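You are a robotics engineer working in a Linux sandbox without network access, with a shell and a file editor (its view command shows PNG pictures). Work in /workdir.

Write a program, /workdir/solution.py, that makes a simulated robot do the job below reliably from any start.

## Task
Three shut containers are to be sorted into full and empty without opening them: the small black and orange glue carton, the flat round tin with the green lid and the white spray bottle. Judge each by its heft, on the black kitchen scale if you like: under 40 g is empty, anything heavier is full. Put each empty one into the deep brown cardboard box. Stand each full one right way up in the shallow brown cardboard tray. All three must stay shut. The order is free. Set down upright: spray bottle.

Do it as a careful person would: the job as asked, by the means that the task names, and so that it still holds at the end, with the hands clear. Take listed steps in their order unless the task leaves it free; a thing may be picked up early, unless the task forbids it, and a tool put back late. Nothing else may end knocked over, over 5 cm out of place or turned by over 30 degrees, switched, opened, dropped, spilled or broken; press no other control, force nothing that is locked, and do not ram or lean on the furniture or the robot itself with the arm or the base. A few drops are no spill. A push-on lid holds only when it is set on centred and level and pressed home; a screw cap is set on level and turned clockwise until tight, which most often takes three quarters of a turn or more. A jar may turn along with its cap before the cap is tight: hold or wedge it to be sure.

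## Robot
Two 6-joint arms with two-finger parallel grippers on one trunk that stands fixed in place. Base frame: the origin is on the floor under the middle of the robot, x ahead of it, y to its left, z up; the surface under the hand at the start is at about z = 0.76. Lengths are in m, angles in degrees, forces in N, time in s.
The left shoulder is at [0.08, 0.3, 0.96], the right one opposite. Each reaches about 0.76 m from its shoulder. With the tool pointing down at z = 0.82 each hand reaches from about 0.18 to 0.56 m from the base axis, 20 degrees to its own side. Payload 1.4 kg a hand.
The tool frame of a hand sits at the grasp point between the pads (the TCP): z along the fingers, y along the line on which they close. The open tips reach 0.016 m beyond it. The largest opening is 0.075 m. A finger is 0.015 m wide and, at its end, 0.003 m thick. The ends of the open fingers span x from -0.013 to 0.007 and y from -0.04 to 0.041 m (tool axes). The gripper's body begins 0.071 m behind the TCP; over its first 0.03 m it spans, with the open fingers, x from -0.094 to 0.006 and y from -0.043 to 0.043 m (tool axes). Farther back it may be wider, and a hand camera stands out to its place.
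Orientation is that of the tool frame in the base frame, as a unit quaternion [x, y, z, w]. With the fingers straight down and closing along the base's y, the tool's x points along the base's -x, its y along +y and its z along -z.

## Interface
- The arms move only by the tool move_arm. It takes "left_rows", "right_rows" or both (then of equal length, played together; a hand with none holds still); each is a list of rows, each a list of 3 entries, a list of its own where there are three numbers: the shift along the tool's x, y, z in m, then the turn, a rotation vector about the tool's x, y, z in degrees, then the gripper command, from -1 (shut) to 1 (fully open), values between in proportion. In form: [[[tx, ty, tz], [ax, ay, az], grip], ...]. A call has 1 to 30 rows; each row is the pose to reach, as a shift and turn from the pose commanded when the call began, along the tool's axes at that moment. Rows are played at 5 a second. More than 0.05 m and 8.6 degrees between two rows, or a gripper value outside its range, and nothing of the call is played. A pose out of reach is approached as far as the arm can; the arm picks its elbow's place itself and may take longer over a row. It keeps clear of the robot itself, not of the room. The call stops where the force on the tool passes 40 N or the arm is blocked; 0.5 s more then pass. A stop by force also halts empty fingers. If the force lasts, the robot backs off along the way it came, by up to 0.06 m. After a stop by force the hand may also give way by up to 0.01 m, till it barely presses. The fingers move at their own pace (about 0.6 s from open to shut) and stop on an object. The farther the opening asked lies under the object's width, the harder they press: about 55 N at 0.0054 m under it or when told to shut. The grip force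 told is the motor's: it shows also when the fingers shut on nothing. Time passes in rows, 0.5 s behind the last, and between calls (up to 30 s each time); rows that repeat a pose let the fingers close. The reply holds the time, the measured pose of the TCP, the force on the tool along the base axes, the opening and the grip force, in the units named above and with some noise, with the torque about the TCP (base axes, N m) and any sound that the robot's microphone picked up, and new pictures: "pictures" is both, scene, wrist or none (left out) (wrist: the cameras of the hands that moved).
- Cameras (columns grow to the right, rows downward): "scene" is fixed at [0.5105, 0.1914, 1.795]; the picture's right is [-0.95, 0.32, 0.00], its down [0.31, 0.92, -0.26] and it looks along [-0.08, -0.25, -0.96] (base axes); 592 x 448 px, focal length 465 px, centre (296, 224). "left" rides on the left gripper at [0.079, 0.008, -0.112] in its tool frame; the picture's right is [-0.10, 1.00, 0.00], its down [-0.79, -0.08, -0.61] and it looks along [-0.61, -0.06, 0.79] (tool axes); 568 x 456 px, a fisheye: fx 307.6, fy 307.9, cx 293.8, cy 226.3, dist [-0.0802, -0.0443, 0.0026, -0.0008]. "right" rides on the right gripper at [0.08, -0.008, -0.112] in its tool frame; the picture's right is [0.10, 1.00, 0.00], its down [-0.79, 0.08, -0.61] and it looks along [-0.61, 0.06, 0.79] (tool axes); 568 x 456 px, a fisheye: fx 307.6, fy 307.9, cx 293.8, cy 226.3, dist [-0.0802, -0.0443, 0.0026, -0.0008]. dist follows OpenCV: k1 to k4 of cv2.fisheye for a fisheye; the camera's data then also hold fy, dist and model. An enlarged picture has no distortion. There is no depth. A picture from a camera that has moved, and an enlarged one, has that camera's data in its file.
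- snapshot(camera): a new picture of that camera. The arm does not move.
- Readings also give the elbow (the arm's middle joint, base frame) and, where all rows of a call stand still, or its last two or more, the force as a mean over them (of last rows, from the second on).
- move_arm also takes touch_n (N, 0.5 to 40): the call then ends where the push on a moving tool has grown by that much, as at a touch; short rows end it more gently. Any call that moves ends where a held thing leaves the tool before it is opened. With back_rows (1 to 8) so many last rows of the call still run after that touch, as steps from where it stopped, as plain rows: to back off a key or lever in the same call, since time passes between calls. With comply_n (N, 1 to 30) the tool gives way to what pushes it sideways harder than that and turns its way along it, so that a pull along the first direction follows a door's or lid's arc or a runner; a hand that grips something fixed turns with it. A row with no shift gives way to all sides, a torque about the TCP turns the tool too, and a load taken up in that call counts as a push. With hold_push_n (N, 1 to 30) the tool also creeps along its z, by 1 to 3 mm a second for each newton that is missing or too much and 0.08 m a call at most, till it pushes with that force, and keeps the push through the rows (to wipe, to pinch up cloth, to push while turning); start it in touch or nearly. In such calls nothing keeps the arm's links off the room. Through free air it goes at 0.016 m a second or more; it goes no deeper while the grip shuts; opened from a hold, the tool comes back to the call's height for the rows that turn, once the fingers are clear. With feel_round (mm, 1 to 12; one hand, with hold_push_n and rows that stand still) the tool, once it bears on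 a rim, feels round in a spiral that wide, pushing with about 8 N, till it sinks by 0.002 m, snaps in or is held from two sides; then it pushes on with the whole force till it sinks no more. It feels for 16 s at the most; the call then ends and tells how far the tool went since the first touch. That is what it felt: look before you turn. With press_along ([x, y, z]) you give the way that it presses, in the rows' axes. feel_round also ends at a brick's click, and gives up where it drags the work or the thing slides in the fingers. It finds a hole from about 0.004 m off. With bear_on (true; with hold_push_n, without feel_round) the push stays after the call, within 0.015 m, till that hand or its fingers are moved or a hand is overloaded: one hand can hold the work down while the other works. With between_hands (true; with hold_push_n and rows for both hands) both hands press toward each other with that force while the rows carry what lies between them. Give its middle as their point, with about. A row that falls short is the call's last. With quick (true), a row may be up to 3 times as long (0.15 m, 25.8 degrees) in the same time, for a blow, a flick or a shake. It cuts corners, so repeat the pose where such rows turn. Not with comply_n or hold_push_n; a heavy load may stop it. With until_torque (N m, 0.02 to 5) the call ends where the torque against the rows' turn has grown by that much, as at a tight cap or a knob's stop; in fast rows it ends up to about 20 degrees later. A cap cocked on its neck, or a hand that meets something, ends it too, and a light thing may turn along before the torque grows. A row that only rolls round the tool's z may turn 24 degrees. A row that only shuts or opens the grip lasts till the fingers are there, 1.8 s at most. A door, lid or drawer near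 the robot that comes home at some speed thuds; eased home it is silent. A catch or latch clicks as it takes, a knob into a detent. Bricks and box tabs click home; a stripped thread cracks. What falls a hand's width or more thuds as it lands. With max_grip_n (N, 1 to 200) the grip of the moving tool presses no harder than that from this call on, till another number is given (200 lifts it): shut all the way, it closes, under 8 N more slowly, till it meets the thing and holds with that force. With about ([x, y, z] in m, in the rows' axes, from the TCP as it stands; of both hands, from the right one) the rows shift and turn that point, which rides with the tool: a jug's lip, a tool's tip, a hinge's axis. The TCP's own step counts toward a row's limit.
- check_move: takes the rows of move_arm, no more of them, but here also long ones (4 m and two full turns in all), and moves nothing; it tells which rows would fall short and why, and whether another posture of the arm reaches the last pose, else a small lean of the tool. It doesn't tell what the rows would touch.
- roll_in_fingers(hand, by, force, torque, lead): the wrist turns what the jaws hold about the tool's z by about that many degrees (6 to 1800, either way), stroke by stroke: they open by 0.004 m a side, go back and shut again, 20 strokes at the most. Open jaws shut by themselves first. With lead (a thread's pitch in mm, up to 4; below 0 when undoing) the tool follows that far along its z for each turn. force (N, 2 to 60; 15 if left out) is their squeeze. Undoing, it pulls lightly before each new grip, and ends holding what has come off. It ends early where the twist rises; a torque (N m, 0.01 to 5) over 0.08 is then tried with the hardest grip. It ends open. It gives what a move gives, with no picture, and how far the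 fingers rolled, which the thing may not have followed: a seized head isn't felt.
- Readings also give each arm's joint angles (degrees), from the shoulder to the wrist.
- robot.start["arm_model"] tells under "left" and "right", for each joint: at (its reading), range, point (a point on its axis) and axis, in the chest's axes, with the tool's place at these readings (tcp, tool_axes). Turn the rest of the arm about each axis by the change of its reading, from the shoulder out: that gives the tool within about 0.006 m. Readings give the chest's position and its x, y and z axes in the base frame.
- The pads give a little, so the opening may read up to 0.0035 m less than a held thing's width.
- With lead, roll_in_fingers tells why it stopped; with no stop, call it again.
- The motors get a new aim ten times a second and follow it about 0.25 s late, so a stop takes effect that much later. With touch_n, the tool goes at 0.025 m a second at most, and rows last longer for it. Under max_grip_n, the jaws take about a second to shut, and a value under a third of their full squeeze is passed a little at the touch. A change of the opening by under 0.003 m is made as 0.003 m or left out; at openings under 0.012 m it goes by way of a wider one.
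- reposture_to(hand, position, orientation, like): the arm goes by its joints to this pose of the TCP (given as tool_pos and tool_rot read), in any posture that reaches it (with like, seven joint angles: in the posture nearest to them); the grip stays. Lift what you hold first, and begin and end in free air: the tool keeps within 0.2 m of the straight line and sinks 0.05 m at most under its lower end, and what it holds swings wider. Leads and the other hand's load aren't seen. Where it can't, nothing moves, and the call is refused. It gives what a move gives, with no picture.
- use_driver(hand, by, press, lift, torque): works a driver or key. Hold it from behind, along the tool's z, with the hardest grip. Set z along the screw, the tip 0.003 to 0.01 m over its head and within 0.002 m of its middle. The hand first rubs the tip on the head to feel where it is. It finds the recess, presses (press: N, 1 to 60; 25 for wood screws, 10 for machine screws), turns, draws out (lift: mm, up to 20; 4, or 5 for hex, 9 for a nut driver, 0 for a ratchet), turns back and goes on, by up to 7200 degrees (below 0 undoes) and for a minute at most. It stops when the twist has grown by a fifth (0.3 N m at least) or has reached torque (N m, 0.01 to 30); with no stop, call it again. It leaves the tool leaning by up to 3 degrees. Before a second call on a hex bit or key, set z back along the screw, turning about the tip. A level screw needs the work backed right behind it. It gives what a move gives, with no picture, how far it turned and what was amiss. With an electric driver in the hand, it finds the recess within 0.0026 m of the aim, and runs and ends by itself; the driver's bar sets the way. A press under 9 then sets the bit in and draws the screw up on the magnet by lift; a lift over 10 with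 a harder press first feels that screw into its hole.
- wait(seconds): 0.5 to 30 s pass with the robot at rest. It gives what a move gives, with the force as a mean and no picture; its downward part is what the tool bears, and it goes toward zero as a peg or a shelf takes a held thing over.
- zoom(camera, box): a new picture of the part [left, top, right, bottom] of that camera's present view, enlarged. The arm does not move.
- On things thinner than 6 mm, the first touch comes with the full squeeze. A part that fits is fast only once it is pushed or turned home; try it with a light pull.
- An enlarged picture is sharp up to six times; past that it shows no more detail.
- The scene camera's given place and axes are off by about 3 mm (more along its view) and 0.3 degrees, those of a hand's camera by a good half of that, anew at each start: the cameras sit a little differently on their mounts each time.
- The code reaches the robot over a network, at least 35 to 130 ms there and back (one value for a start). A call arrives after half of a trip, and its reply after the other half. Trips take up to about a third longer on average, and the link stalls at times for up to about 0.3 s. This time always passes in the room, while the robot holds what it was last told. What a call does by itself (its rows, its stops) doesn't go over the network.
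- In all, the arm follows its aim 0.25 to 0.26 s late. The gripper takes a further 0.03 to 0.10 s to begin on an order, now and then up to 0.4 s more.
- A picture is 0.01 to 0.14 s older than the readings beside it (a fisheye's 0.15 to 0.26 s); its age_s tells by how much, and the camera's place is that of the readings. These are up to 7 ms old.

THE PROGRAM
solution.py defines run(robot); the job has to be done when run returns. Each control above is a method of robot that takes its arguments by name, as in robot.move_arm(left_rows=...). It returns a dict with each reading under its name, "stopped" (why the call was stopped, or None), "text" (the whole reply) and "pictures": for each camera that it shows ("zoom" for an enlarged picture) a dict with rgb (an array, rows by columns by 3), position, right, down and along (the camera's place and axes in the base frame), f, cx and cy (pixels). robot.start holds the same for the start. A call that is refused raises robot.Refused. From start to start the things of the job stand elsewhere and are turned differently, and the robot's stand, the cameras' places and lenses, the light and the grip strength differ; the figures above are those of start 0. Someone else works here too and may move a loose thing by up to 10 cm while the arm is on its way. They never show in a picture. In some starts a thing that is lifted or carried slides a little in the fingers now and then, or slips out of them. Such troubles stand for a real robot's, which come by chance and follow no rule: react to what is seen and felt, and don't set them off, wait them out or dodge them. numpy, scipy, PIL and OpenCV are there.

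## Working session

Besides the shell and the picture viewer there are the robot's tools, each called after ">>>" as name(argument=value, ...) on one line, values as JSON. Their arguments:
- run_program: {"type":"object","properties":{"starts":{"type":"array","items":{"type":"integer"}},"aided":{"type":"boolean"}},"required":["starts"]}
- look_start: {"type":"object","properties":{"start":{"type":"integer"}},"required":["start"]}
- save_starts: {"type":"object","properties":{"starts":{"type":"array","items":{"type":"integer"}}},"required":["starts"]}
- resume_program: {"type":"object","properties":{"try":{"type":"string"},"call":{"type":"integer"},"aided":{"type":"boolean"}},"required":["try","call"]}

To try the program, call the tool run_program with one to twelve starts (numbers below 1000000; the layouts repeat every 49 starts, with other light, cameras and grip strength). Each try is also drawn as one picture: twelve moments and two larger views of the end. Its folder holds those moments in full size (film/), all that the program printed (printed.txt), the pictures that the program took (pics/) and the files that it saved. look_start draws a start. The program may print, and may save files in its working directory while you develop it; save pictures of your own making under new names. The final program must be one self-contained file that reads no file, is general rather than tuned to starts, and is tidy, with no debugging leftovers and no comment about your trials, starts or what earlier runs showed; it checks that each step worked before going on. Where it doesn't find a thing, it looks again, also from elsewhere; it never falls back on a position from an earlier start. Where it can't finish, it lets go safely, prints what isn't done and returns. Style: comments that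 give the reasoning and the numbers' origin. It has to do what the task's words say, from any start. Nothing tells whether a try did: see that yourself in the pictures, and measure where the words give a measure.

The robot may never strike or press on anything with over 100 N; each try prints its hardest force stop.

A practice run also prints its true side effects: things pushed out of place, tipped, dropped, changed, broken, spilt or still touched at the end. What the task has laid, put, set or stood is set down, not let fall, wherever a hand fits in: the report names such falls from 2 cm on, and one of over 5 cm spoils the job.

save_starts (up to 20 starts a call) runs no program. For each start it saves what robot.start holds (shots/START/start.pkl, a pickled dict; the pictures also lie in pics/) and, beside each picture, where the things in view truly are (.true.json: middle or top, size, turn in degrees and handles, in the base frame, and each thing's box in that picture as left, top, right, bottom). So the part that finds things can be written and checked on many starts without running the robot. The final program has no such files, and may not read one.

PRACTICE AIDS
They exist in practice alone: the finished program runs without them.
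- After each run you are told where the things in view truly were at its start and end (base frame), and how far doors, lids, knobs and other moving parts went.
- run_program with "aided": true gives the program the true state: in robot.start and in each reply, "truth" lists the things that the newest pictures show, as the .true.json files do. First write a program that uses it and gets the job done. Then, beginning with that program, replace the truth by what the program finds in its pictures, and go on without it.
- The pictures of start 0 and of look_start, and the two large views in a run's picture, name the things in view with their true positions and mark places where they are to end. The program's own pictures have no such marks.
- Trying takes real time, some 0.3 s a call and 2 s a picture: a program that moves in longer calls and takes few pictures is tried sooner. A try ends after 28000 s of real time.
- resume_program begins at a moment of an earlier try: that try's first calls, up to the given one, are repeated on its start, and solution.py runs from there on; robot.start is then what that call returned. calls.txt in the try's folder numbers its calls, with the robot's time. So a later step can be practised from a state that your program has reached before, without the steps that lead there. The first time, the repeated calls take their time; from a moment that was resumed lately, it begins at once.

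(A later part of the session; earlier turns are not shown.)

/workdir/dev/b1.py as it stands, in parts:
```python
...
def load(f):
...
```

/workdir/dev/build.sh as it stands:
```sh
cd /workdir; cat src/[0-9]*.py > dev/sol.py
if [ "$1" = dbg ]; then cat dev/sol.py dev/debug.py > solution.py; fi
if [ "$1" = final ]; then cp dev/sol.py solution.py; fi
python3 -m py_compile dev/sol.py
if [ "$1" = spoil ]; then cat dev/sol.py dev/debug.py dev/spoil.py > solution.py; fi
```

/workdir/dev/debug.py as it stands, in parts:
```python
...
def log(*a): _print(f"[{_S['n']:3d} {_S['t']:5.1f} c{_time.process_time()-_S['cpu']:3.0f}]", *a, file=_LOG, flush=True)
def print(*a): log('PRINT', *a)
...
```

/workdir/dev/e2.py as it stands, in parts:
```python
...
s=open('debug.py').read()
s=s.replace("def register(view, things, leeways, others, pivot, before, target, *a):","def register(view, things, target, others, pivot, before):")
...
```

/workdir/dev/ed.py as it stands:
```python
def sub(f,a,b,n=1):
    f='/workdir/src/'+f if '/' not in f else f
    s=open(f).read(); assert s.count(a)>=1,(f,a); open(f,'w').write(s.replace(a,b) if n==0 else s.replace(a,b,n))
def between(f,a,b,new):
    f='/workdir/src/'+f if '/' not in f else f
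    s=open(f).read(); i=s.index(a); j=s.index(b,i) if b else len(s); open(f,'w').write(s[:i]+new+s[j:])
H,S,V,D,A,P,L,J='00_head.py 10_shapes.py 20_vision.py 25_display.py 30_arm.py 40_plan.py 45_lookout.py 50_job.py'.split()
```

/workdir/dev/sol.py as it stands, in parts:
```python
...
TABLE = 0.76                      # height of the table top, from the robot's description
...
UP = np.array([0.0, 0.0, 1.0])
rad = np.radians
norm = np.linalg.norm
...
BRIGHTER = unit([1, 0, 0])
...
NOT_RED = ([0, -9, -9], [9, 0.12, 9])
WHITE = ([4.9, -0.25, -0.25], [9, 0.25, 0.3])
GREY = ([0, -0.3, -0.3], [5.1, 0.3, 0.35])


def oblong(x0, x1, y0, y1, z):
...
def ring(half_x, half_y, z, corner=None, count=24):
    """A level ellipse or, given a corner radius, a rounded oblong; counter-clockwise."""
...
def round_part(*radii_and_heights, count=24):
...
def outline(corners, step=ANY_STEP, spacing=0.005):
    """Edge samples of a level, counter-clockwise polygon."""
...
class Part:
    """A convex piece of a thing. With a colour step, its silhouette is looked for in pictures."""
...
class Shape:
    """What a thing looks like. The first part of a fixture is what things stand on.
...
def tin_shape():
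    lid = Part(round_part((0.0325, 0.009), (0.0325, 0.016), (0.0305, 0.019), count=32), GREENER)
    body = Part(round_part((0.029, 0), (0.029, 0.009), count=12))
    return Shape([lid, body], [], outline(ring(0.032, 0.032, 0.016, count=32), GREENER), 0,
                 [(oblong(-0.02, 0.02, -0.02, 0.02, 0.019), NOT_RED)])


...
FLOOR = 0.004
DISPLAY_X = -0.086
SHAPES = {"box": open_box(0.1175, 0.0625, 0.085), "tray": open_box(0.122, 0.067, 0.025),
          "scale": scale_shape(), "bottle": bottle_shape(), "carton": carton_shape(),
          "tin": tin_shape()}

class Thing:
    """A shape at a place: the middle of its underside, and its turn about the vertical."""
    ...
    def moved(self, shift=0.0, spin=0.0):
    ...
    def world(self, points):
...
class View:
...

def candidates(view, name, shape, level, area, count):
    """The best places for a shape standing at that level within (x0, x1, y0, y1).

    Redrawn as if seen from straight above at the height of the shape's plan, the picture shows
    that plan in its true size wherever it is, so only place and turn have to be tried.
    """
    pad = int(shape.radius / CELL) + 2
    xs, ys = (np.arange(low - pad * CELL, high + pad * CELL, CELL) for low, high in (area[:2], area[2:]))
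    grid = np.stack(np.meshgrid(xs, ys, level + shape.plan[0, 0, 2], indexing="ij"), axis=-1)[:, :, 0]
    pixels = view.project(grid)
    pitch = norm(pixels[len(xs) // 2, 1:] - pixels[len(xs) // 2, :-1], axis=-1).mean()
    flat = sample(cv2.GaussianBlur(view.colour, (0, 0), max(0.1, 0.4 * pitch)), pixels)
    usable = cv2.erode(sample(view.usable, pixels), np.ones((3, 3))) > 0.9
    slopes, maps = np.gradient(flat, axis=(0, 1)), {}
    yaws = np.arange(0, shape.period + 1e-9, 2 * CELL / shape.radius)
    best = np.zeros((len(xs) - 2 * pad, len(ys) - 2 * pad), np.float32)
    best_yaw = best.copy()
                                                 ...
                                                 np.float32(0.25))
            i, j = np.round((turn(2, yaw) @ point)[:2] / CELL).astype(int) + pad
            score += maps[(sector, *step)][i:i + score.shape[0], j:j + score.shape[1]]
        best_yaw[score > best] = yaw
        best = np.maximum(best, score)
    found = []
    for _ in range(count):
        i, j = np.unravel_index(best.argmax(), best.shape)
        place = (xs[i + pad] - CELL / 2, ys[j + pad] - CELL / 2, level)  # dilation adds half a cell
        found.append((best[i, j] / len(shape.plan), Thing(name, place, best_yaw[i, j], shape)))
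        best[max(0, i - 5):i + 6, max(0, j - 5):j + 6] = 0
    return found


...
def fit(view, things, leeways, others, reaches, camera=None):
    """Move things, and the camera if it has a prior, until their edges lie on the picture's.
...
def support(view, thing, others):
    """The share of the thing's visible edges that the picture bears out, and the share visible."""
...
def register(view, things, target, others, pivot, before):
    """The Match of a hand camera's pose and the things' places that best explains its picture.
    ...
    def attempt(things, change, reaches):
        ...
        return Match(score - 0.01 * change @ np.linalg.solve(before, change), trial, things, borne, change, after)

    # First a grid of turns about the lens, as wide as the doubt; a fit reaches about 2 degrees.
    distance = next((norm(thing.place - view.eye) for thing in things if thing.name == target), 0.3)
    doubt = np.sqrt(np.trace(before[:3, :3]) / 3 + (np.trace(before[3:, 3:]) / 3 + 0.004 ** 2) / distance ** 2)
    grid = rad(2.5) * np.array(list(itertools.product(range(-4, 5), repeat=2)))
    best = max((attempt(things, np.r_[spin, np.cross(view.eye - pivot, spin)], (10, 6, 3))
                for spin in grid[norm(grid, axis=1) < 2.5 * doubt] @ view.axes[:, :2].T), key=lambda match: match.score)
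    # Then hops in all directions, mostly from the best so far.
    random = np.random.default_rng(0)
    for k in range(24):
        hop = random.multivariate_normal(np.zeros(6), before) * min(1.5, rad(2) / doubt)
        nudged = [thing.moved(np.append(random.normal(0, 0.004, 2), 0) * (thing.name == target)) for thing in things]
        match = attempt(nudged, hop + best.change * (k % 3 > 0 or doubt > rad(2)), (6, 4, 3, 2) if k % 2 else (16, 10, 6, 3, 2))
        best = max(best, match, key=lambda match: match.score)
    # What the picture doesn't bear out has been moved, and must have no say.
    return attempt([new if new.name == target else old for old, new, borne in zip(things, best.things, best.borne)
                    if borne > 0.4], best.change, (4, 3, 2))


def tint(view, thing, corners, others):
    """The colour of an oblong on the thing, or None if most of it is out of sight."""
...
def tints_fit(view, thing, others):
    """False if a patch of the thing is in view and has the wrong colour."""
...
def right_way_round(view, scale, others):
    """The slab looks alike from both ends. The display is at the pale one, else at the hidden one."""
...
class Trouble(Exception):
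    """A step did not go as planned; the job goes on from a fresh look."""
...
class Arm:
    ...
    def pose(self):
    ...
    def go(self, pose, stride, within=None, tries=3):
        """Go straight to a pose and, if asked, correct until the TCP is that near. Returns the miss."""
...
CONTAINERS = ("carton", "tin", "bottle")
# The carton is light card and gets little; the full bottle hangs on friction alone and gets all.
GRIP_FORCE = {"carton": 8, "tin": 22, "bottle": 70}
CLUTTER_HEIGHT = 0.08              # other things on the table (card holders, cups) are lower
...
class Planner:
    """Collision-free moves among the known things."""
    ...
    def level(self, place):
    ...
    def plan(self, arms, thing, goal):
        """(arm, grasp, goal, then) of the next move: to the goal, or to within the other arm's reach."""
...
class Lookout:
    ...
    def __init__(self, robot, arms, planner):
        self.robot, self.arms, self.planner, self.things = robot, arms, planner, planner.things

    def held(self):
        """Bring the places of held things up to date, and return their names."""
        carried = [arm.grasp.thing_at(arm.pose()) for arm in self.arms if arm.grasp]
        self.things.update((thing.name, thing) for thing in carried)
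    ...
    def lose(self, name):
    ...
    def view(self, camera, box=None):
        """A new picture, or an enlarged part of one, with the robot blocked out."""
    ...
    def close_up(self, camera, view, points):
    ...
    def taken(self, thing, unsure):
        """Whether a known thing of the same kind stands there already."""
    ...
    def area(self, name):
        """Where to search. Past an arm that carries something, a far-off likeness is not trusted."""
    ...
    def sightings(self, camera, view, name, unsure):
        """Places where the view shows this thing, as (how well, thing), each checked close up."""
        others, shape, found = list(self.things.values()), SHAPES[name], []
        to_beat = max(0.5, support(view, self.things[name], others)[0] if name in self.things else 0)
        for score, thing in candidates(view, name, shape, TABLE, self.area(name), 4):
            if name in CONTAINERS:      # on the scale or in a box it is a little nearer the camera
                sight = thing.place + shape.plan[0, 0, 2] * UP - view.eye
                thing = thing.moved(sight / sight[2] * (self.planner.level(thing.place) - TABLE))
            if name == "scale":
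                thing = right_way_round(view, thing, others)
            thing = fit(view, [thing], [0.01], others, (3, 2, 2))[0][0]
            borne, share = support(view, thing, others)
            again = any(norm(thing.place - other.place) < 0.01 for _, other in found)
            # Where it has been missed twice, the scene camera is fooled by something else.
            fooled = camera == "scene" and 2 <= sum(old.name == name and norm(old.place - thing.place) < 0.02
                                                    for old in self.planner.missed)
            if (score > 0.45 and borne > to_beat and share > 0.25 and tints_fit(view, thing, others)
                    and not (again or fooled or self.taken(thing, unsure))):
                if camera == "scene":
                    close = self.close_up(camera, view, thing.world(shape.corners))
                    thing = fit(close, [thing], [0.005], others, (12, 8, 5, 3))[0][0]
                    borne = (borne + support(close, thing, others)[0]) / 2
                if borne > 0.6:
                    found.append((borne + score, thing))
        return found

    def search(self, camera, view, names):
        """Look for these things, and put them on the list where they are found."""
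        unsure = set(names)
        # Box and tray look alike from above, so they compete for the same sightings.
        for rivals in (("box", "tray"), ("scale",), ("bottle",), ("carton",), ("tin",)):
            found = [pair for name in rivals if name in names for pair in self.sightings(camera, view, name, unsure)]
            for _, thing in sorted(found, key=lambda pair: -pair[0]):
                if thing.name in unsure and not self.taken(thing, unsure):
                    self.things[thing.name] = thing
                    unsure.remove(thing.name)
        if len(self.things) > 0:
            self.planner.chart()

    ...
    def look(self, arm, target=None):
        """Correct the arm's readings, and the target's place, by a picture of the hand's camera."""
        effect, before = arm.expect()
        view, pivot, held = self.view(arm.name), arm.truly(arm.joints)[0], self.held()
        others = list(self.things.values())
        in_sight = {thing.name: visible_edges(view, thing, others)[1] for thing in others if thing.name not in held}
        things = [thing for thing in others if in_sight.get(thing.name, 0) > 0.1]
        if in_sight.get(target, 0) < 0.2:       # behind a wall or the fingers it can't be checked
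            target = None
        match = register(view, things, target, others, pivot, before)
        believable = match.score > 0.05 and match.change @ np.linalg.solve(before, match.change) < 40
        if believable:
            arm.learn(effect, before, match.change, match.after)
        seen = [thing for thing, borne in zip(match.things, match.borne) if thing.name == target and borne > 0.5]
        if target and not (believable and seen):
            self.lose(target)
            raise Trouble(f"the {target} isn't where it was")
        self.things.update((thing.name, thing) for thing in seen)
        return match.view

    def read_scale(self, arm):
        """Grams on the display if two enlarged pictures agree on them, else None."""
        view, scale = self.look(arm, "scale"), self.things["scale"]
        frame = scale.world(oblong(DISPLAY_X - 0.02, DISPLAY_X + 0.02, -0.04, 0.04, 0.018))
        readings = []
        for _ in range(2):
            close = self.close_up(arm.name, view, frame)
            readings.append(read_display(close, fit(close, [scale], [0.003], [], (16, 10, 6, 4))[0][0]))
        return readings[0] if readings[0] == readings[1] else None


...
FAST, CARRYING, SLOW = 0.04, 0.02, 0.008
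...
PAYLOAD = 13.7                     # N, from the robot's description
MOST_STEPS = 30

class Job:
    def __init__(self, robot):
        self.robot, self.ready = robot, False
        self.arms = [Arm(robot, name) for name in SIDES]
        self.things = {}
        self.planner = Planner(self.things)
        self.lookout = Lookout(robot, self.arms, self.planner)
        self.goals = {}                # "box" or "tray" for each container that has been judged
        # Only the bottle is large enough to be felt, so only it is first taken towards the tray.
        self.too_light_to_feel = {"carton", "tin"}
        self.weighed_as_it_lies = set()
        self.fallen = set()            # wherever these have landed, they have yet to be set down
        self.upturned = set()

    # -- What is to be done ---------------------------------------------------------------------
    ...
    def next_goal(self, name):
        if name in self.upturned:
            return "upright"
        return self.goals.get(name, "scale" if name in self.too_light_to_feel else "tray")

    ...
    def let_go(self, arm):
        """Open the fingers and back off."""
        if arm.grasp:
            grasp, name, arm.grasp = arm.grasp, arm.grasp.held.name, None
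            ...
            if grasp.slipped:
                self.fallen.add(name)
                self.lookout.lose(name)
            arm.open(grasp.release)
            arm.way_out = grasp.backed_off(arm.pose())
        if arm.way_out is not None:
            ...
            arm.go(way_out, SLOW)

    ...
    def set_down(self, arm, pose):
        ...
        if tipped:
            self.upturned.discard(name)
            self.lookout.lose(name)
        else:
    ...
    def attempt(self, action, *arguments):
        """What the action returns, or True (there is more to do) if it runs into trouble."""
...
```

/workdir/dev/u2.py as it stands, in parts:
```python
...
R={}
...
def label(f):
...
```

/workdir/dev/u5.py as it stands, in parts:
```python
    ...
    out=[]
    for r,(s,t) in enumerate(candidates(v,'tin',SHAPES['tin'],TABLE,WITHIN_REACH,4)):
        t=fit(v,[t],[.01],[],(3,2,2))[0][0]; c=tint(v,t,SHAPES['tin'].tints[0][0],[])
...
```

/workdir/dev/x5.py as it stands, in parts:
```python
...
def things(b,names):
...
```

View /tmp/m.png

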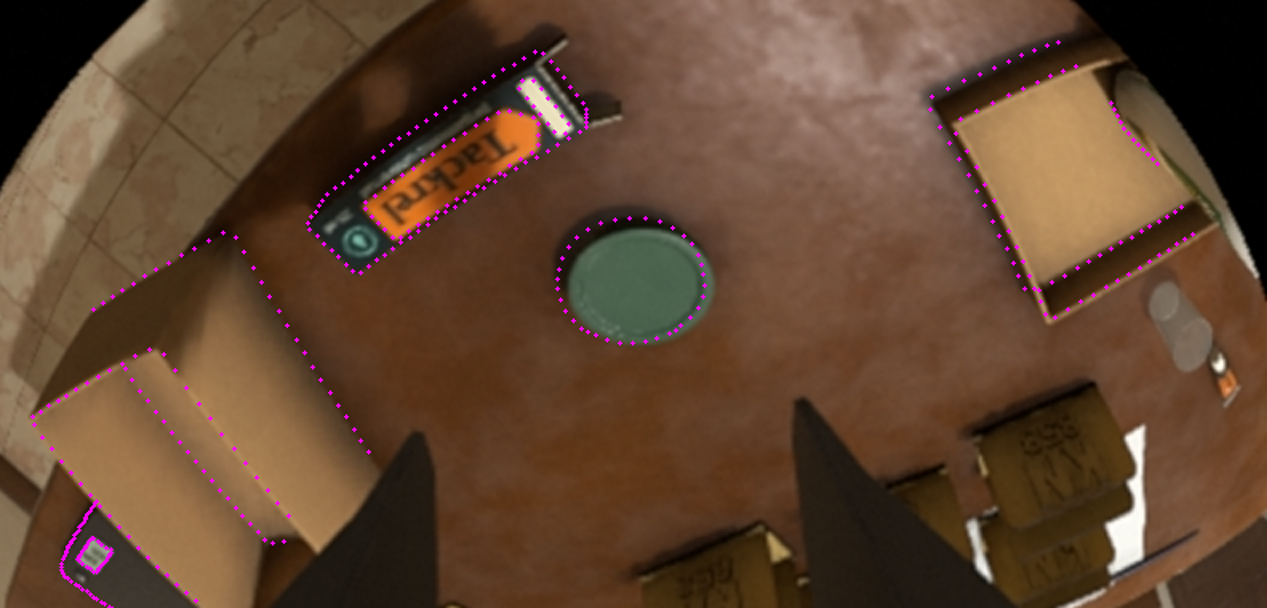

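```bash
cd /workdir/dev; export OMP_NUM_THREADS=1 OPENBLAS_NUM_THREADS=1; rm -rf ../src_ctx7_backup; cp -r ../src ../src_ctx7_backup; cat > e80.py <<'EOF'
from ed import *
sub(S,'''GREY = ([0, -0.3, -0.3], [5.1, 0.3, 0.35])
''','''GREY = ([0, -0.3, -0.3], [5.1, 0.3, 0.35])
BARE_METAL = ([4.3, -0.1, -0.1], [9, 0.45, 0.55])
''')
sub(S,'''                 [(oblong(-0.02, 0.02, -0.02, 0.02, 0.019), NOT_RED)])
''','''                 [(TIN_TOP, NOT_RED)])


def upturned_tin_shape():
    lid = Part(round_part((0.0305, 0), (0.0325, 0.003), (0.0325, 0.01), count=32))
    body = Part(round_part((0.029, 0.01), (0.029, 0.019), count=12))
    base = outline(ring(0.029, 0.029, 0.019, count=32), BRIGHTER)
    return Shape([lid, body], [base], base, 0, [(TIN_TOP, BARE_METAL)])
''')
sub(S,'''DISPLAY_X = -0.086
''','''DISPLAY_X = -0.086
TIN_TOP = oblong(-0.016, 0.016, -0.016, 0.016, 0.019)
UPTURNED_TIN = upturned_tin_shape()
''')
sub(L,'''planner, planner.things
''','''planner, planner.things
        self.refuted = []              # things that a hand's camera didn't find where they were taken to be
        self.dropped = set()           # what has ever fallen may lie the wrong way up
        self.upturned = set()
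''')
between(L,'''        others, shape, found = list(''','''    def search(''','''        others, found = list(self.things.values()), []
        shapes = [SHAPES[name], UPTURNED_TIN] if name == "tin" and name in self.dropped else [SHAPES[name]]
        to_beat = max(0.5, support(view, self.things[name], others)[0] if name in self.things else 0)
        for score, thing in [pair for shape in shapes for pair in candidates(view, name, shape, self.area(name))]:
            if name in CONTAINERS:      # on the scale or in a box it is a little nearer the camera
                sight = thing.place + thing.shape.plan[0, 0, 2] * UP - view.eye
                thing = thing.moved(sight / sight[2] * (self.planner.level(thing.place) - TABLE))
            if name == "scale":
                thing = right_way_round(view, thing, others)
            # A cell of the search grid is one pixel of the scene camera, and three of a hand's.
            thing = fit(view, [thing], [0.01], others, (3, 2, 2) if camera == "scene" else (8, 5, 3, 2))[0][0]
            borne, share = support(view, thing, others)
            again = any(norm(thing.place - other.place) < 0.01 for _, other in found)
            # Where it has been refuted twice, the scene camera is fooled by something else.
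            fooled = camera == "scene" and 2 <= sum(old.name == name and norm(old.place - thing.place) < 0.02
                                                    for old in self.refuted)
            if (score > 0.45 and borne > to_beat and share > 0.25 and tints_fit(view, thing, others)
                    and not (again or fooled or self.taken(thing, unsure))):
                if camera == "scene":
                    close = self.close_up(camera, view, thing.world(thing.shape.corners))
                    thing = fit(close, [thing], [0.005], others, (12, 8, 5, 3))[0][0]
                    borne = (borne + support(close, thing, others)[0]) / 2
                if borne > 0.6 and borne + score > 1.25:
                    found.append((borne + score, thing))
        return found

''')
sub(L,'''            self.lose(target)
            raise Trouble(f"the {target} isn't where it was")
        self.things.update((thing.name, thing) for thing in seen)
        return match.view
''','''            self.refuted.append(self.things[target])
            self.lose(target)
            raise Trouble(f"the {target} isn't where it was")
        self.things.update((thing.name, thing) for thing in seen)
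        if target == "tin" and target in self.dropped:
            self.check_lid(match.view)
        return match.view

    def check_lid(self, view):
        """Note which way up the tin lies, and raise Trouble if that is not as it was thought."""
        colour = tint(view, self.things["tin"], TIN_TOP, list(self.things.values()))
        # Warm light and the mirrored table raise both ratios alike, so their difference tells
        # the green lid (under -0.3) from the bare base (over -0.12).
        if colour is not None and (colour[1] - colour[2] > -0.22) != ("tin" in self.upturned):
            self.upturned ^= {"tin"}
            raise Trouble("the tin lies the other way up")
''')
sub(V,'''def candidates(view, name, shape, level, area, count):
    """The best places for a shape standing at that level within (x0, x1, y0, y1).''','''def candidates(view, name, shape, area, count=4):
    """The best places for a shape standing on the table within (x0, x1, y0, y1).''')
sub(V,'xs, ys, level + shape.plan','xs, ys, TABLE + shape.plan')
sub(V,'CELL / 2, level)','CELL / 2, TABLE)')
sub(J,'''        self.upturned = set()
''','')
sub(J,'if name in self.upturned:','if name in self.lookout.upturned:')
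sub(J,'''                self.fallen.add(name)
                self.lookout.lose(name)
''','''                self.fallen.add(name)
                self.lookout.dropped.add(name)
                self.lookout.lose(name)
''')
sub(J,'self.upturned.discard(name)','self.lookout.upturned.discard(name)')
sub(J,'MOST_STEPS = 30','MOST_STEPS = 45                    # the job takes 5 to 9 steps, and a slip adds one to four')
sub(P,'"tin": 22','"tin": 45')
sub(V,'''        match = attempt(nudged, hop + best.change * (k % 3 > 0 or doubt > rad(2)), (6, 4, 3, 2) if k % 2 else (16, 10, 6, 3, 2))
        best = max(best, match, key=lambda match: match.score)
''','''        start = hop if k % 3 == 0 and doubt < rad(2) else hop + best.change
        reaches = (6, 4, 3, 2) if k % 2 else (16, 10, 6, 3, 2)
        best = max(best, attempt(nudged, start, reaches), key=lambda match: match.score)
''')
sub(V,"# Then hops in all directions, mostly from the best so far.","# Then hops in all directions from the best so far and, if it is fairly sure, from the expected pose.")
EOF
python3 e80.py; cd ..; grep -h "sightings" runs/03[012]*/log.txt | grep -o -E "sightings [a-z]+ [a-z]+ \[\([0-9.]+" | tr -d '[(' | awk '{k=$2" "$3; if(!(k in m)||$4<m[k])m[k]=$4; n[k]++; if($4<1.35)c[k]++} END{for(k in m)print k,m[k],n[k],c[k]}'; grep -n "candidates(" src/*.py
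```

```text
scene carton 1.5 52 
left tin 1.19 5 1
right scale 1.63 1 
scene bottle 1.56 66 
scene box 1.55 42 
right tin 1.36 2 
left carton 1.66 1 
scene tin 1.49 72 
scene scale 1.3 97 3
scene tray 1.46 41 
src/20_vision.py:106:def candidates(view, name, shape, area, count=4):
src/45_lookout.py:67:        for score, thing in [pair for shape in shapes for pair in candidates(view, name, shape, self.area(name))]:
```

```bash
cd /workdir/dev; export OMP_NUM_THREADS=1 OPENBLAS_NUM_THREADS=1; python3 - <<'EOF'
from ed import *
sub(L,'''                if borne > 0.6 and borne + score > 1.25:
''','''                if borne > (0.6 if camera == "scene" else 0.7):       # close by, clutter is rich in edges
''')
EOF
sh build.sh dbg; sed -i "s/candidates(v,'tin',SHAPES\['tin'\],TABLE,WITHIN_REACH,4)/candidates(v,'tin',UPTURNED_TIN,WITHIN_REACH)/" u5.py; python3 u5.py | cut -c1-130; cat > u8.py <<'EOF'
from u2 import *
for f in sorted(R):
    if not label(f): continue
    v,things,others,pivot,before,target,d=load(f)
    others=[Thing('tin',t.place,0,UPTURNED_TIN) if t.name=='tin' else t for t in others]; things=[t for t in others if t.name in d['things']]
    m=register(v,things,target,others,pivot,before)
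    t,b=[(t,b) for t,b in zip(m.things,m.borne) if t.name=='tin'][0]
    c=tint(m.view,t,TIN_TOP,others)
    print(f[14:],'%.2f (was %.2f)'%(b,R[f][3]),(t.place-R[f][2])*1000,'%.2f'%(c[1]-c[2]))
EOF
python3 u8.py
```

```text
032_start1/L087.pkl *1.00/1.00 [5.38 0.1  0.16]  0.73/0.56 [5.19 0.36 0.75]  0.71/0.56 [5.2  0.35 0.74]  0.63/0.47 [5.5  0.04 0.04
032_start13/L125.pkl *1.00/1.00 [5.04 0.12 0.19] *0.78/0.52 [5.06 0.11 0.17]  0.65/0.54 [4.87 0.44 0.52]  0.61/0.62 [4.62 0.49 0.6
032_start13/L144.pkl  0.89/0.55 [4.41 0.21 0.32]  0.73/0.60 [4.56 0.14 0.23]  0.65/0.43 [3.83 1.02 0.88]  0.65/0.52 [4.02 0.14 0.1
032_start13/L152.pkl *1.00/1.00 [4.96 0.13 0.21] *0.75/0.56 [5.   0.12 0.19]  0.64/0.53 [4.87 0.45 0.52]  0.59/0.52 [4.76 0.5  0.7
032_start17/L068.pkl *1.00/1.00 [5.35 0.2  0.18]  0.75/0.47 [5.28 0.32 0.79]  0.72/0.41 [5.28 0.35 0.79] *0.69/0.47 [5.4  0.19 0.1
032_start22/L090.pkl *1.00/1.00 [5.16 0.11 0.18]  0.73/0.62 [5.06 0.37 0.79]  0.72/0.65 [5.04 0.38 0.79]  0.70/0.71 [4.47 0.8  0.5
032_start5/L087.pkl *1.00/1.00 [5.55 0.01 0.08]  0.70/0.40 [5.35 0.16 0.75]  0.69/0.38 [5.34 0.18 0.75]  0.64/0.60 [4.61 0.47 0.48
032_start7/L170.pkl *1.00/1.00 [5.54 0.01 0.07] *0.77/1.00 [5.55 0.01 0.06]  0.71/0.43 [5.1  0.35 0.78]  0.71/0.41 [5.09 0.36 0.78
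032_start7/L191.pkl *1.00/1.00 [5.53 0.02 0.08]  0.71/0.37 [5.09 0.36 0.78]  0.71/0.43 [5.1  0.35 0.78]  0.69/0.47 [5.2  0.09 0.15
032_start7/L212.pkl *1.00/1.00 [5.52 0.02 0.1 ]  0.72/0.40 [5.1  0.36 0.78]  0.72/0.41 [5.09 0.36 0.77]  0.69/0.47 [5.19 0.09 0.15
032_start1/L087.pkl 1.00 (was 0.88) [ 0.18 -0.01  0.  ] -0.11
032_start1/L090.pkl 1.00 (was 0.75) [-0.96 -0.71  0.  ] -0.11
032_start13/L125.pkl 1.00 (was 0.95) [-1.9   0.28  0.  ] -0.07
032_start13/L128.pkl 1.00 (was 0.88) [-3.    1.55  0.  ] -0.06
032_start13/L144.pkl 1.00 (was 0.93) [-2.4  0.2  0. ] -0.02
032_start13/L152.pkl 1.00 (was 0.93) [-3.31  0.33  0.  ] -0.07
032_start13/L155.pkl 1.00 (was 0.76) [-2.46  1.41  0.  ] -0.09
032_start17/L068.pkl 1.00 (was 0.91) [-0.5  -0.29  0.  ] -0.04
032_start17/L071.pkl 1.00 (was 0.81) [-4.71  2.46  0.  ] -0.02
032_start22/L090.pkl 1.00 (was 0.91) [-1.27 -0.08  0.  ] -0.01
032_start22/L093.pkl 1.00 (was 0.89) [-1.65 -0.96  0.  ] -0.01
032_start5/L087.pkl 1.00 (was 0.90) [-3.81  0.56  0.  ] -0.05
032_start5/L090.pkl 1.00 (was 0.78) [-5.84  2.73  0.  ] -0.03
032_start7/L170.pkl 1.00 (was 0.76) [-0.82  0.3   0.  ] -0.09
032_start7/L173.pkl 1.00 (was 0.90) [-2.27  0.9   0.  ] -0.08
032_start7/L191.pkl 1.00 (was 0.76) [-1.4   0.21  0.  ] -0.09
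032_start7/L194.pkl 1.00 (was 0.79) [-2.54  1.57  0.  ] -0.08
032_start7/L212.pkl 1.00 (was 0.85) [-0.79  1.03  0.  ] -0.07
032_start7/L215.pkl 1.00 (was 0.81) [-2.08  2.36  0.  ] -0.08
```

```bash
cd /workdir/dev; export OMP_NUM_THREADS=1 OPENBLAS_NUM_THREADS=1; python3 - <<'EOF'
from ed import *
sub(L,'''        self.upturned = set()
''','')
sub(L,"again = any(norm(thing.place - other.place) < 0.01 for _, other in found)","again = any(other.shape is thing.shape and norm(thing.place - other.place) < 0.01 for _, other in found)")
between(L,'''    def check_lid(''','''    def read_scale(''','''    def check_lid(self, view):
        """Make sure which way up the tin lies, and raise Trouble if that is not as it was thought."""
        tin = self.things["tin"]
        colour = tint(view, tin, TIN_TOP, list(self.things.values()))
        # Warm light and the mirrored table raise both colour ratios alike, so their difference
        # tells the green lid (under -0.3) from the bare base (over -0.12).
        shape = tin.shape if colour is None else UPTURNED_TIN if colour[1] - colour[2] > -0.22 else SHAPES["tin"]
        if shape is not tin.shape:
            self.things["tin"] = Thing("tin", tin.place, tin.yaw, shape)
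            raise Trouble("the tin lies the other way up")

''')
sub(J,'if name in self.lookout.upturned:','if name in self.things and self.things[name].shape is UPTURNED_TIN:')
sub(J,'''            self.lookout.upturned.discard(name)
''','')
EOF
cat > spoil.py <<'EOF'


# ===== practice only: turn the tin over first, then go on with the job =====
_tipping = Planner.spots
def _flip(s, arm, grasp, goal):
    poses, costs = _tipping(s, arm, grasp, goal)
    if goal == 'upright': poses[:, 4] -= rad(30); poses[:, 2] += .04
    return poses, costs
_S['spoil'] = True; Planner.spots = _flip
_next_goal = Job.next_goal
Job.next_goal = lambda s, n: 'upright' if n == 'tin' and _S['spoil'] else _next_goal(s, n)
_set_down = Job.set_down
def _set_down2(s, arm, pose):
    if _S['spoil'] and abs(pose[4] - arm.grasp.pose[4]) > 1:
        arm.go(pose, SLOW, within=.003); s.let_go(arm); s.lookout.lose('tin'); s.fallen.add('tin'); s.lookout.dropped.add('tin'); _S['spoil'] = False
        Planner.spots = _tipping; log('SPOILED'); s.robot.wait(seconds=2)
    else: _set_down(s, arm, pose)
Job.set_down = _set_down2
_undone = Job.undone
Job.undone = lambda s: [n for n in _undone(s) if n != 'carton']
EOF
sh build.sh spoil; cat sum.py
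```

```text
import sys,glob,re,os
for d in sorted(glob.glob('/workdir/runs/*_start*')):
    if int(os.path.basename(d)[:3])>=int(sys.argv[1]) and int(os.path.basename(d)[:3])<=int(sys.argv[2] if len(sys.argv)>2 else 999) and os.path.exists(d+'/log.txt'):
        L=open(d+'/log.txt').read().split('\n'); out=[]
        for l in L:
            m=re.search(r'\] (TAKE (\w)\w+ (\w)\w+ \[.*? (\S+) *\] gap (\S+) cost (\S+) care (\S+) \S+ skew (\S+)|DELIVER (\w\w)|PRINT (Trying.*|Not done.*)|LOSE (\w+)|LOOKAROUND (.*)|SOUND (.*)|Traceback)',l)
            if not m: continue
            if m[2]: out.append(f"{m[3]}{m[2].upper()}{float(m[4]):.0f}"+(f"/sk{m[8]}" if m[3]=='b' else '')+('!' if m[7]!='1' else ''))
            elif m[9]: out.append('>'+m[9]+('!' if 'care 1' not in l else ''))
            else: out.append('<<'+l[1:4].strip()+' '+m[1][:70].replace('PRINT Trying again: ','')+'>>')
        print(os.path.basename(d),' '.join(out).replace(' >','>'),L[-2][:17])
```

>>> run_program(starts=[7,13,17,6,28,44], aided=true)

```text
start 7: the program ran to its end; ended at 525 s after 285 calls; force stops 0; side effects: none; picture: runs/033_start7/film.png
truly, at the start (base frame, m): glue box middle [0.379, 0.043, 0.773], turned -94.0 degrees; packing box middle [0.418, -0.172, 0.802], turned -22.0 degrees; needle tin middle [0.55, 0.0, 0.768], turned 90.0 degrees; carton lid top [0.52, 0.353, 0.764], turned 96.0 degrees; spray bottle middle [0.595, 0.094, 0.895], turned -5.0 degrees; kitchen scale middle [0.48, -0.42, 0.769], turned -90.0 degrees; box lid middle [0.52, 0.353, 0.772], turned 96.0 degrees; kitchen scale tare button middle [0.394, -0.475, 0.779], slid to -0.0 (shut 0.0, open 0.002); glue box flap middle [0.382, 0.093, 0.777], turned to 90.0 degrees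 (shut 90.0, open 0.0); spray bottle trigger middle [0.558, 0.098, 0.985], turned to -0.0 degrees (shut 0.0, open 20.0); mixing cup middle [0.65, 0.35, 0.781], turned 90.0 degrees; slotted base middle [0.67, -0.26, 0.763], turned 94.0 degrees; napkin holder middle [0.715, 0.225, 0.797], turned 88.0 degrees; tin lid middle [0.55, 0.0, 0.774], turned 90.0 degrees; engraved panel middle [0.708, -0.423, 0.761], turned 96.0 degrees; napkin holder middle [0.728, 0.1, 0.797], turned 86.0 degrees
truly, at the end (base frame, m): glue box middle [0.379, 0.043, 0.773], turned -94.0 degrees; packing box middle [0.418, -0.172, 0.802], turned -22.0 degrees; needle tin middle [0.525, 0.284, 0.771], turned 101.0 degrees; carton lid top [0.52, 0.353, 0.764], turned 96.0 degrees; spray bottle middle [0.511, 0.392, 0.899], turned 51.0 degrees
truly, parts that move: kitchen scale tare button slides from 0 (shut) to 2 (open) mm: -0 at the start, -0 to -0 on the way, -0 at the end; glue box flap turns from 90 (shut) to 0 (open) degrees: 90 at the start, 90 to 90 on the way, 90 at the end; spray bottle trigger turns from 0 (shut) to 20 (open) degrees: -0 at the start, -0 to -0 on the way, -0 at the end
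calls 285 time 524.5 cpu 78

start 13: the program ran to its end; ended at 662 s after 318 calls; force stops 0; side effects: none; picture: runs/033_start13/film.png
truly, at the start (base frame, m): glue box middle [0.471, 0.004, 0.773], turned 84.0 degrees; packing box middle [0.483, -0.239, 0.802], turned -56.0 degrees; needle tin middle [0.55, -0.05, 0.768], turned 90.0 degrees; carton lid top [0.452, 0.32, 0.764], turned -45.0 degrees; spray bottle middle [0.568, 0.081, 0.895], turned -50.0 degrees; box lid middle [0.452, 0.32, 0.772], turned -45.0 degrees; kitchen scale middle [0.48, -0.47, 0.769], turned -90.0 degrees; kitchen scale tare button middle [0.394, -0.525, 0.779], slid to -0.0 (shut 0.0, open 0.002); spray bottle trigger middle [0.545, 0.109, 0.985], turned to -0.0 degrees (shut 0.0, open 20.0); mixing cup middle [0.65, 0.3, 0.781], turned 90.0 degrees; glue box flap middle [0.465, -0.046, 0.777], turned to 90.0 degrees (shut 90.0, open 0.0); slotted base middle [0.67, -0.31, 0.763], turned 94.0 degrees; tin lid middle [0.55, -0.05, 0.774], turned 90.0 degrees; glue cap middle [0.72, 0.356, 0.771], turned -144.0 degrees; napkin holder middle [0.715, 0.175, 0.797], turned 88.0 degrees; engraved panel middle [0.708, -0.473, 0.761], turned 96.0 degrees
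truly, at the end (base frame, m): glue box middle [0.459, 0.005, 0.773], turned 92.0 degrees; packing box middle [0.483, -0.239, 0.802], turned -56.0 degrees; needle tin middle [0.401, 0.371, 0.771], turned -78.0 degrees; carton lid top [0.452, 0.32, 0.764], turned -45.0 degrees; spray bottle middle [0.495, 0.281, 0.899], turned -16.0 degrees
truly, parts that move: kitchen scale tare button slides from 0 (shut) to 2 (open) mm: -0 at the start, -0 to -0 on the way, -0 at the end; spray bottle trigger turns from 0 (shut) to 20 (open) degrees: -0 at the start, -0 to -0 on the way, -0 at the end; glue box flap turns from 90 (shut) to 0 (open) degrees: 90 at the start, 90 to 90 on the way, 90 at the end
calls 318 time 661.6 cpu 137

start 17: the program ran to its end; ended at 517 s after 259 calls; force stops 0; side effects: none; picture: runs/033_start17/film.png
truly, at the start (base frame, m): glue box middle [0.373, -0.066, 0.773], turned -2.0 degrees; packing box middle [0.476, -0.244, 0.802], turned 100.0 degrees; needle tin middle [0.55, -0.05, 0.768], turned 90.0 degrees; carton lid top [0.469, 0.242, 0.764], turned -31.0 degrees; spray bottle middle [0.618, 0.073, 0.895], turned -177.0 degrees; box lid middle [0.469, 0.242, 0.772], turned -31.0 degrees; kitchen scale middle [0.48, -0.47, 0.769], turned -90.0 degrees; kitchen scale tare button middle [0.394, -0.525, 0.779], slid to -0.0 (shut 0.0, open 0.002); glue box flap middle [0.323, -0.065, 0.777], turned to 90.0 degrees (shut 90.0, open 0.0); mixing cup middle [0.65, 0.3, 0.781], turned 90.0 degrees; slotted base middle [0.67, -0.31, 0.763], turned 94.0 degrees; tin lid middle [0.55, -0.05, 0.774], turned 90.0 degrees; glue cap middle [0.72, 0.356, 0.771], turned -144.0 degrees; napkin holder middle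 [0.715, 0.175, 0.797], turned 88.0 degrees; spray bottle trigger middle [0.655, 0.075, 0.985], turned to -0.0 degrees (shut 0.0, open 20.0); engraved panel middle [0.708, -0.473, 0.761], turned 96.0 degrees
truly, at the end (base frame, m): glue box middle [0.431, -0.086, 0.773], turned -4.0 degrees; packing box middle [0.476, -0.244, 0.802], turned 100.0 degrees; carton lid top [0.47, 0.242, 0.764], turned -31.0 degrees; spray bottle middle [0.515, 0.214, 0.899], turned -167.0 degrees
truly, parts that move: kitchen scale tare button slides from 0 (shut) to 2 (open) mm: -0 at the start, -0 to -0 on the way, -0 at the end; glue box flap turns from 90 (shut) to 0 (open) degrees: 90 at the start, 90 to 90 on the way, 90 at the end; spray bottle trigger turns from 0 (shut) to 20 (open) degrees: -0 at the start, -0 to -0 on the way, -0 at the end
calls 259 time 516.6 cpu 86

start 6: the program ran to its end; ended at 636 s after 338 calls; force stops 0; side effects: none; picture: runs/033_start6/film.png
truly, at the start (base frame, m): glue box middle [0.364, -0.051, 0.773], turned -29.0 degrees; packing box middle [0.459, -0.215, 0.802], turned -22.0 degrees; needle tin middle [0.5, -0.05, 0.768], turned 90.0 degrees; carton lid top [0.384, 0.254, 0.764], turned -98.0 degrees; spray bottle middle [0.576, 0.067, 0.895], turned -13.0 degrees; box lid middle [0.384, 0.254, 0.772], turned -98.0 degrees; kitchen scale middle [0.43, -0.47, 0.769], turned -90.0 degrees; mixing cup middle [0.6, 0.3, 0.781], turned 90.0 degrees; slotted base middle [0.62, -0.31, 0.763], turned 94.0 degrees; kitchen scale tare button middle [0.344, -0.525, 0.779], slid to -0.0 (shut 0.0, open 0.002); spray bottle trigger middle [0.54, 0.075, 0.985], turned to -0.0 degrees (shut 0.0, open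 20.0); tin lid middle [0.5, -0.05, 0.774], turned 90.0 degrees; glue cap middle [0.67, 0.356, 0.771], turned -144.0 degrees; glue box flap middle [0.32, -0.027, 0.777], turned to 90.0 degrees (shut 90.0, open 0.0); napkin holder middle [0.665, 0.175, 0.797], turned 88.0 degrees; glue tube middle [0.707, 0.375, 0.766], turned -144.0 degrees
truly, at the end (base frame, m): glue box middle [0.364, -0.051, 0.773], turned -29.0 degrees; packing box middle [0.459, -0.215, 0.802], turned -22.0 degrees; carton lid top [0.385, 0.254, 0.764], turned -99.0 degrees; spray bottle middle [0.393, 0.294, 0.899], turned 36.0 degrees; spray bottle trigger middle [0.363, 0.273, 0.989], turned to -0.0 degrees (shut 0.0, open 20.0)
truly, parts that move: kitchen scale tare button slides from 0 (shut) to 2 (open) mm: -0 at the start, -0 to -0 on the way, -0 at the end; spray bottle trigger turns from 0 (shut) to 20 (open) degrees: -0 at the start, -0 to -0 on the way, -0 at the end; glue box flap turns from 90 (shut) to 0 (open) degrees: 90 at the start, 90 to 90 on the way, 90 at the end
calls 338 time 634.9 cpu 100

start 28: the program ran to its end; ended at 414 s after 222 calls; force stops 0; side effects: none; picture: runs/033_start28/film.png
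truly, at the start (base frame, m): glue box middle [0.406, -0.072, 0.773], turned 6.0 degrees; packing box middle [0.413, -0.247, 0.802], turned 0.0 degrees; needle tin middle [0.55, -0.1, 0.768], turned 90.0 degrees; carton lid top [0.398, 0.147, 0.764], turned -96.0 degrees; spray bottle middle [0.609, 0.115, 0.895], turned -68.0 degrees; box lid middle [0.398, 0.147, 0.772], turned -96.0 degrees; glue box flap middle [0.356, -0.078, 0.777], turned to 90.0 degrees (shut 90.0, open 0.0); kitchen scale middle [0.48, -0.52, 0.769], turned -90.0 degrees; spray bottle trigger middle [0.595, 0.149, 0.985], turned to -0.0 degrees (shut 0.0, open 20.0); tin lid middle [0.55, -0.1, 0.774], turned 90.0 degrees; mixing cup middle [0.65, 0.25, 0.781], turned 90.0 degrees; kitchen scale tare button middle [0.394, -0.575, 0.779], slid to -0.0 (shut 0.0, open 0.002); slotted base middle [0.67, -0.36, 0.763], turned 94.0 degrees; glue cap middle [0.72, 0.306, 0.771], turned -144.0 degrees; napkin holder middle [0.715, -0.125, 0.797], turned 93.0 degrees; napkin holder middle [0.715, 0.125, 0.797], turned 88.0 degrees
truly, at the end (base frame, m): glue box middle [0.406, -0.072, 0.773], turned 6.0 degrees; packing box middle [0.413, -0.247, 0.802], turned 0.0 degrees; needle tin middle [0.385, 0.077, 0.771], turned 144.0 degrees; carton lid top [0.398, 0.147, 0.764], turned -96.0 degrees; spray bottle middle [0.399, 0.196, 0.899], turned -51.0 degrees
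truly, parts that move: glue box flap turns from 90 (shut) to 0 (open) degrees: 90 at the start, 90 to 90 on the way, 90 at the end; spray bottle trigger turns from 0 (shut) to 20 (open) degrees: -0 at the start, -0 to -0 on the way, -0 at the end; kitchen scale tare button slides from 0 (shut) to 2 (open) mm: -0 at the start, -0 to -0 on the way, -0 at the end
calls 222 time 413.6 cpu 71

start 44: the program ran to its end; ended at 714 s after 352 calls; force stops 0; side effects: none; picture: runs/033_start44/film.png
truly, at the start (base frame, m): glue box middle [0.352, -0.007, 0.773], turned -131.0 degrees; packing box middle [0.445, -0.214, 0.802], turned 176.0 degrees; needle tin middle [0.5, -0.05, 0.768], turned 90.0 degrees; carton lid top [0.438, 0.287, 0.764], turned 78.0 degrees; spray bottle middle [0.542, 0.071, 0.895], turned -174.0 degrees; kitchen scale middle [0.43, -0.47, 0.769], turned -90.0 degrees; slotted base middle [0.62, -0.31, 0.763], turned 94.0 degrees; kitchen scale tare button middle [0.344, -0.525, 0.779], slid to -0.0 (shut 0.0, open 0.002); tin lid middle [0.5, -0.05, 0.774], turned 90.0 degrees; glue box flap middle [0.385, 0.031, 0.777], turned to 90.0 degrees (shut 90.0, open 0.0); engraved panel middle [0.658, -0.473, 0.761], turned 96.0 degrees; spray bottle trigger middle [0.579, 0.075, 0.985], turned to -0.0 degrees (shut 0.0, open 20.0); napkin holder middle [0.665, -0.075, 0.797], turned 93.0 degrees; box lid middle [0.438, 0.287, 0.772], turned 78.0 degrees; plain panel middle [0.648, -0.597, 0.761], turned 85.0 degrees; napkin holder middle [0.742, -0.077, 0.797], turned 89.0 degrees
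truly, at the end (base frame, m): glue box middle [0.352, -0.007, 0.773], turned -131.0 degrees; packing box middle [0.445, -0.214, 0.802], turned 176.0 degrees; needle tin middle [0.42, 0.229, 0.771], turned -176.0 degrees; carton lid top [0.438, 0.29, 0.764], turned 79.0 degrees; spray bottle middle [0.442, 0.332, 0.899], turned -147.0 degrees
truly, parts that move: kitchen scale tare button slides from 0 (shut) to 2 (open) mm: -0 at the start, -0 to -0 on the way, -0 at the end; glue box flap turns from 90 (shut) to 0 (open) degrees: 90 at the start, 90 to 90 on the way, 90 at the end; spray bottle trigger turns from 0 (shut) to 20 (open) degrees: -0 at the start, -0 to -0 on the way, -0 at the end
calls 352 time 713.0 cpu 129
```

```bash
cd /workdir; python3 dev/sum.py 33; ls runs/033_start17/film | tail -3; python3 dev/mont.py /tmp/m.png 2 0.8 $(ls runs/033_start17/o*scene.jpg | tail -1) $(ls runs/033_start6/o*scene.jpg | tail -1)
```

```text
033_start13 bL60/sk0>tr tR45!>up! <<121 LOSE tin>> tL31>ta tR38>up! <<168 the tin has slipped out.>> <<168 LOSE tin>> tR25>ta tL45>up <<225 LOSE tin>> tR38>sc tR25!>ta! tL31!>tr!>tr [318 661.6 c137] 
033_start17 tL45>ta <<64 LOSE carton>> tL45>up <<83 LOSE tin>> tL45>up <<109 LOSE tin>> tR25>sc tR25>ta tL25>tr bL60/sk-180>tr [259 516.6 c 86] 
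033_start28 bL60/sk10>tr tR45!>up! <<130 LOSE tin>> tR45>up <<161 LOSE tin>> tR31>sc tR31>tr [222 413.6 c 71] 
033_start44 tL25>ta tL45>up! <<85 LOSE tin>> bL60/sk-180>tr tL45! <<169 LOSE tin>> <<169 the tin isn't where it was.>> tL45! <<182 LOSE tin>> <<182 the tin isn't where it was.>> <<189 LOOKAROUND ['tin']>> tL25 <<206 the tin lies the other way up.>> <<210 LOSE tin>> <<214 LOOKAROUND ['tin']>> tL10 <<226 the tin lies the other way up.>> tL45! <<237 LOSE tin>> <<237 the tin isn't where it was.>> <<246 LOOKAROUND ['tin']>> tL25 <<259 the tin lies the other way up.>> tL45!>up <<285 LOSE tin>> tR25>sc tR45>tr [352 713.0 c129] 
033_start6 tL25>ta <<51 the tin has slipped out.>> <<51 LOSE tin>> tL45>up <<71 the tin has slipped out.>> <<71 LOSE tin>> tL25>ta <<91 the tin has slipped out.>> <<91 LOSE tin>> tR45>up <<121 LOSE tin>> tR45>up <<141 the tin has slipped out.>> <<141 LOSE tin>> tR45>up <<172 LOSE tin>> tR31>sc tR31>tr>tr bL60/sk0>tr <<262 the bottle has met something.>>>tr <<264 the bottle has slipped out.>> <<264 LOSE bottle>> bL60/sk0>tr [338 634.9 c100] 
033_start7 bL60/sk0>tr tL45>up <<136 LOSE tin>> tL45 <<156 the fingers haven't closed on the tin.>> <<161 LOSE tin>> tL45 <<173 the fingers haven't closed on the tin.>> <<178 LOSE tin>> tL45>up <<200 LOSE tin>> tR31>sc tR25>ta tL38>tr [285 524.5 c 78] 
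09_443s.png
10_488s.png
11_517s.png
```

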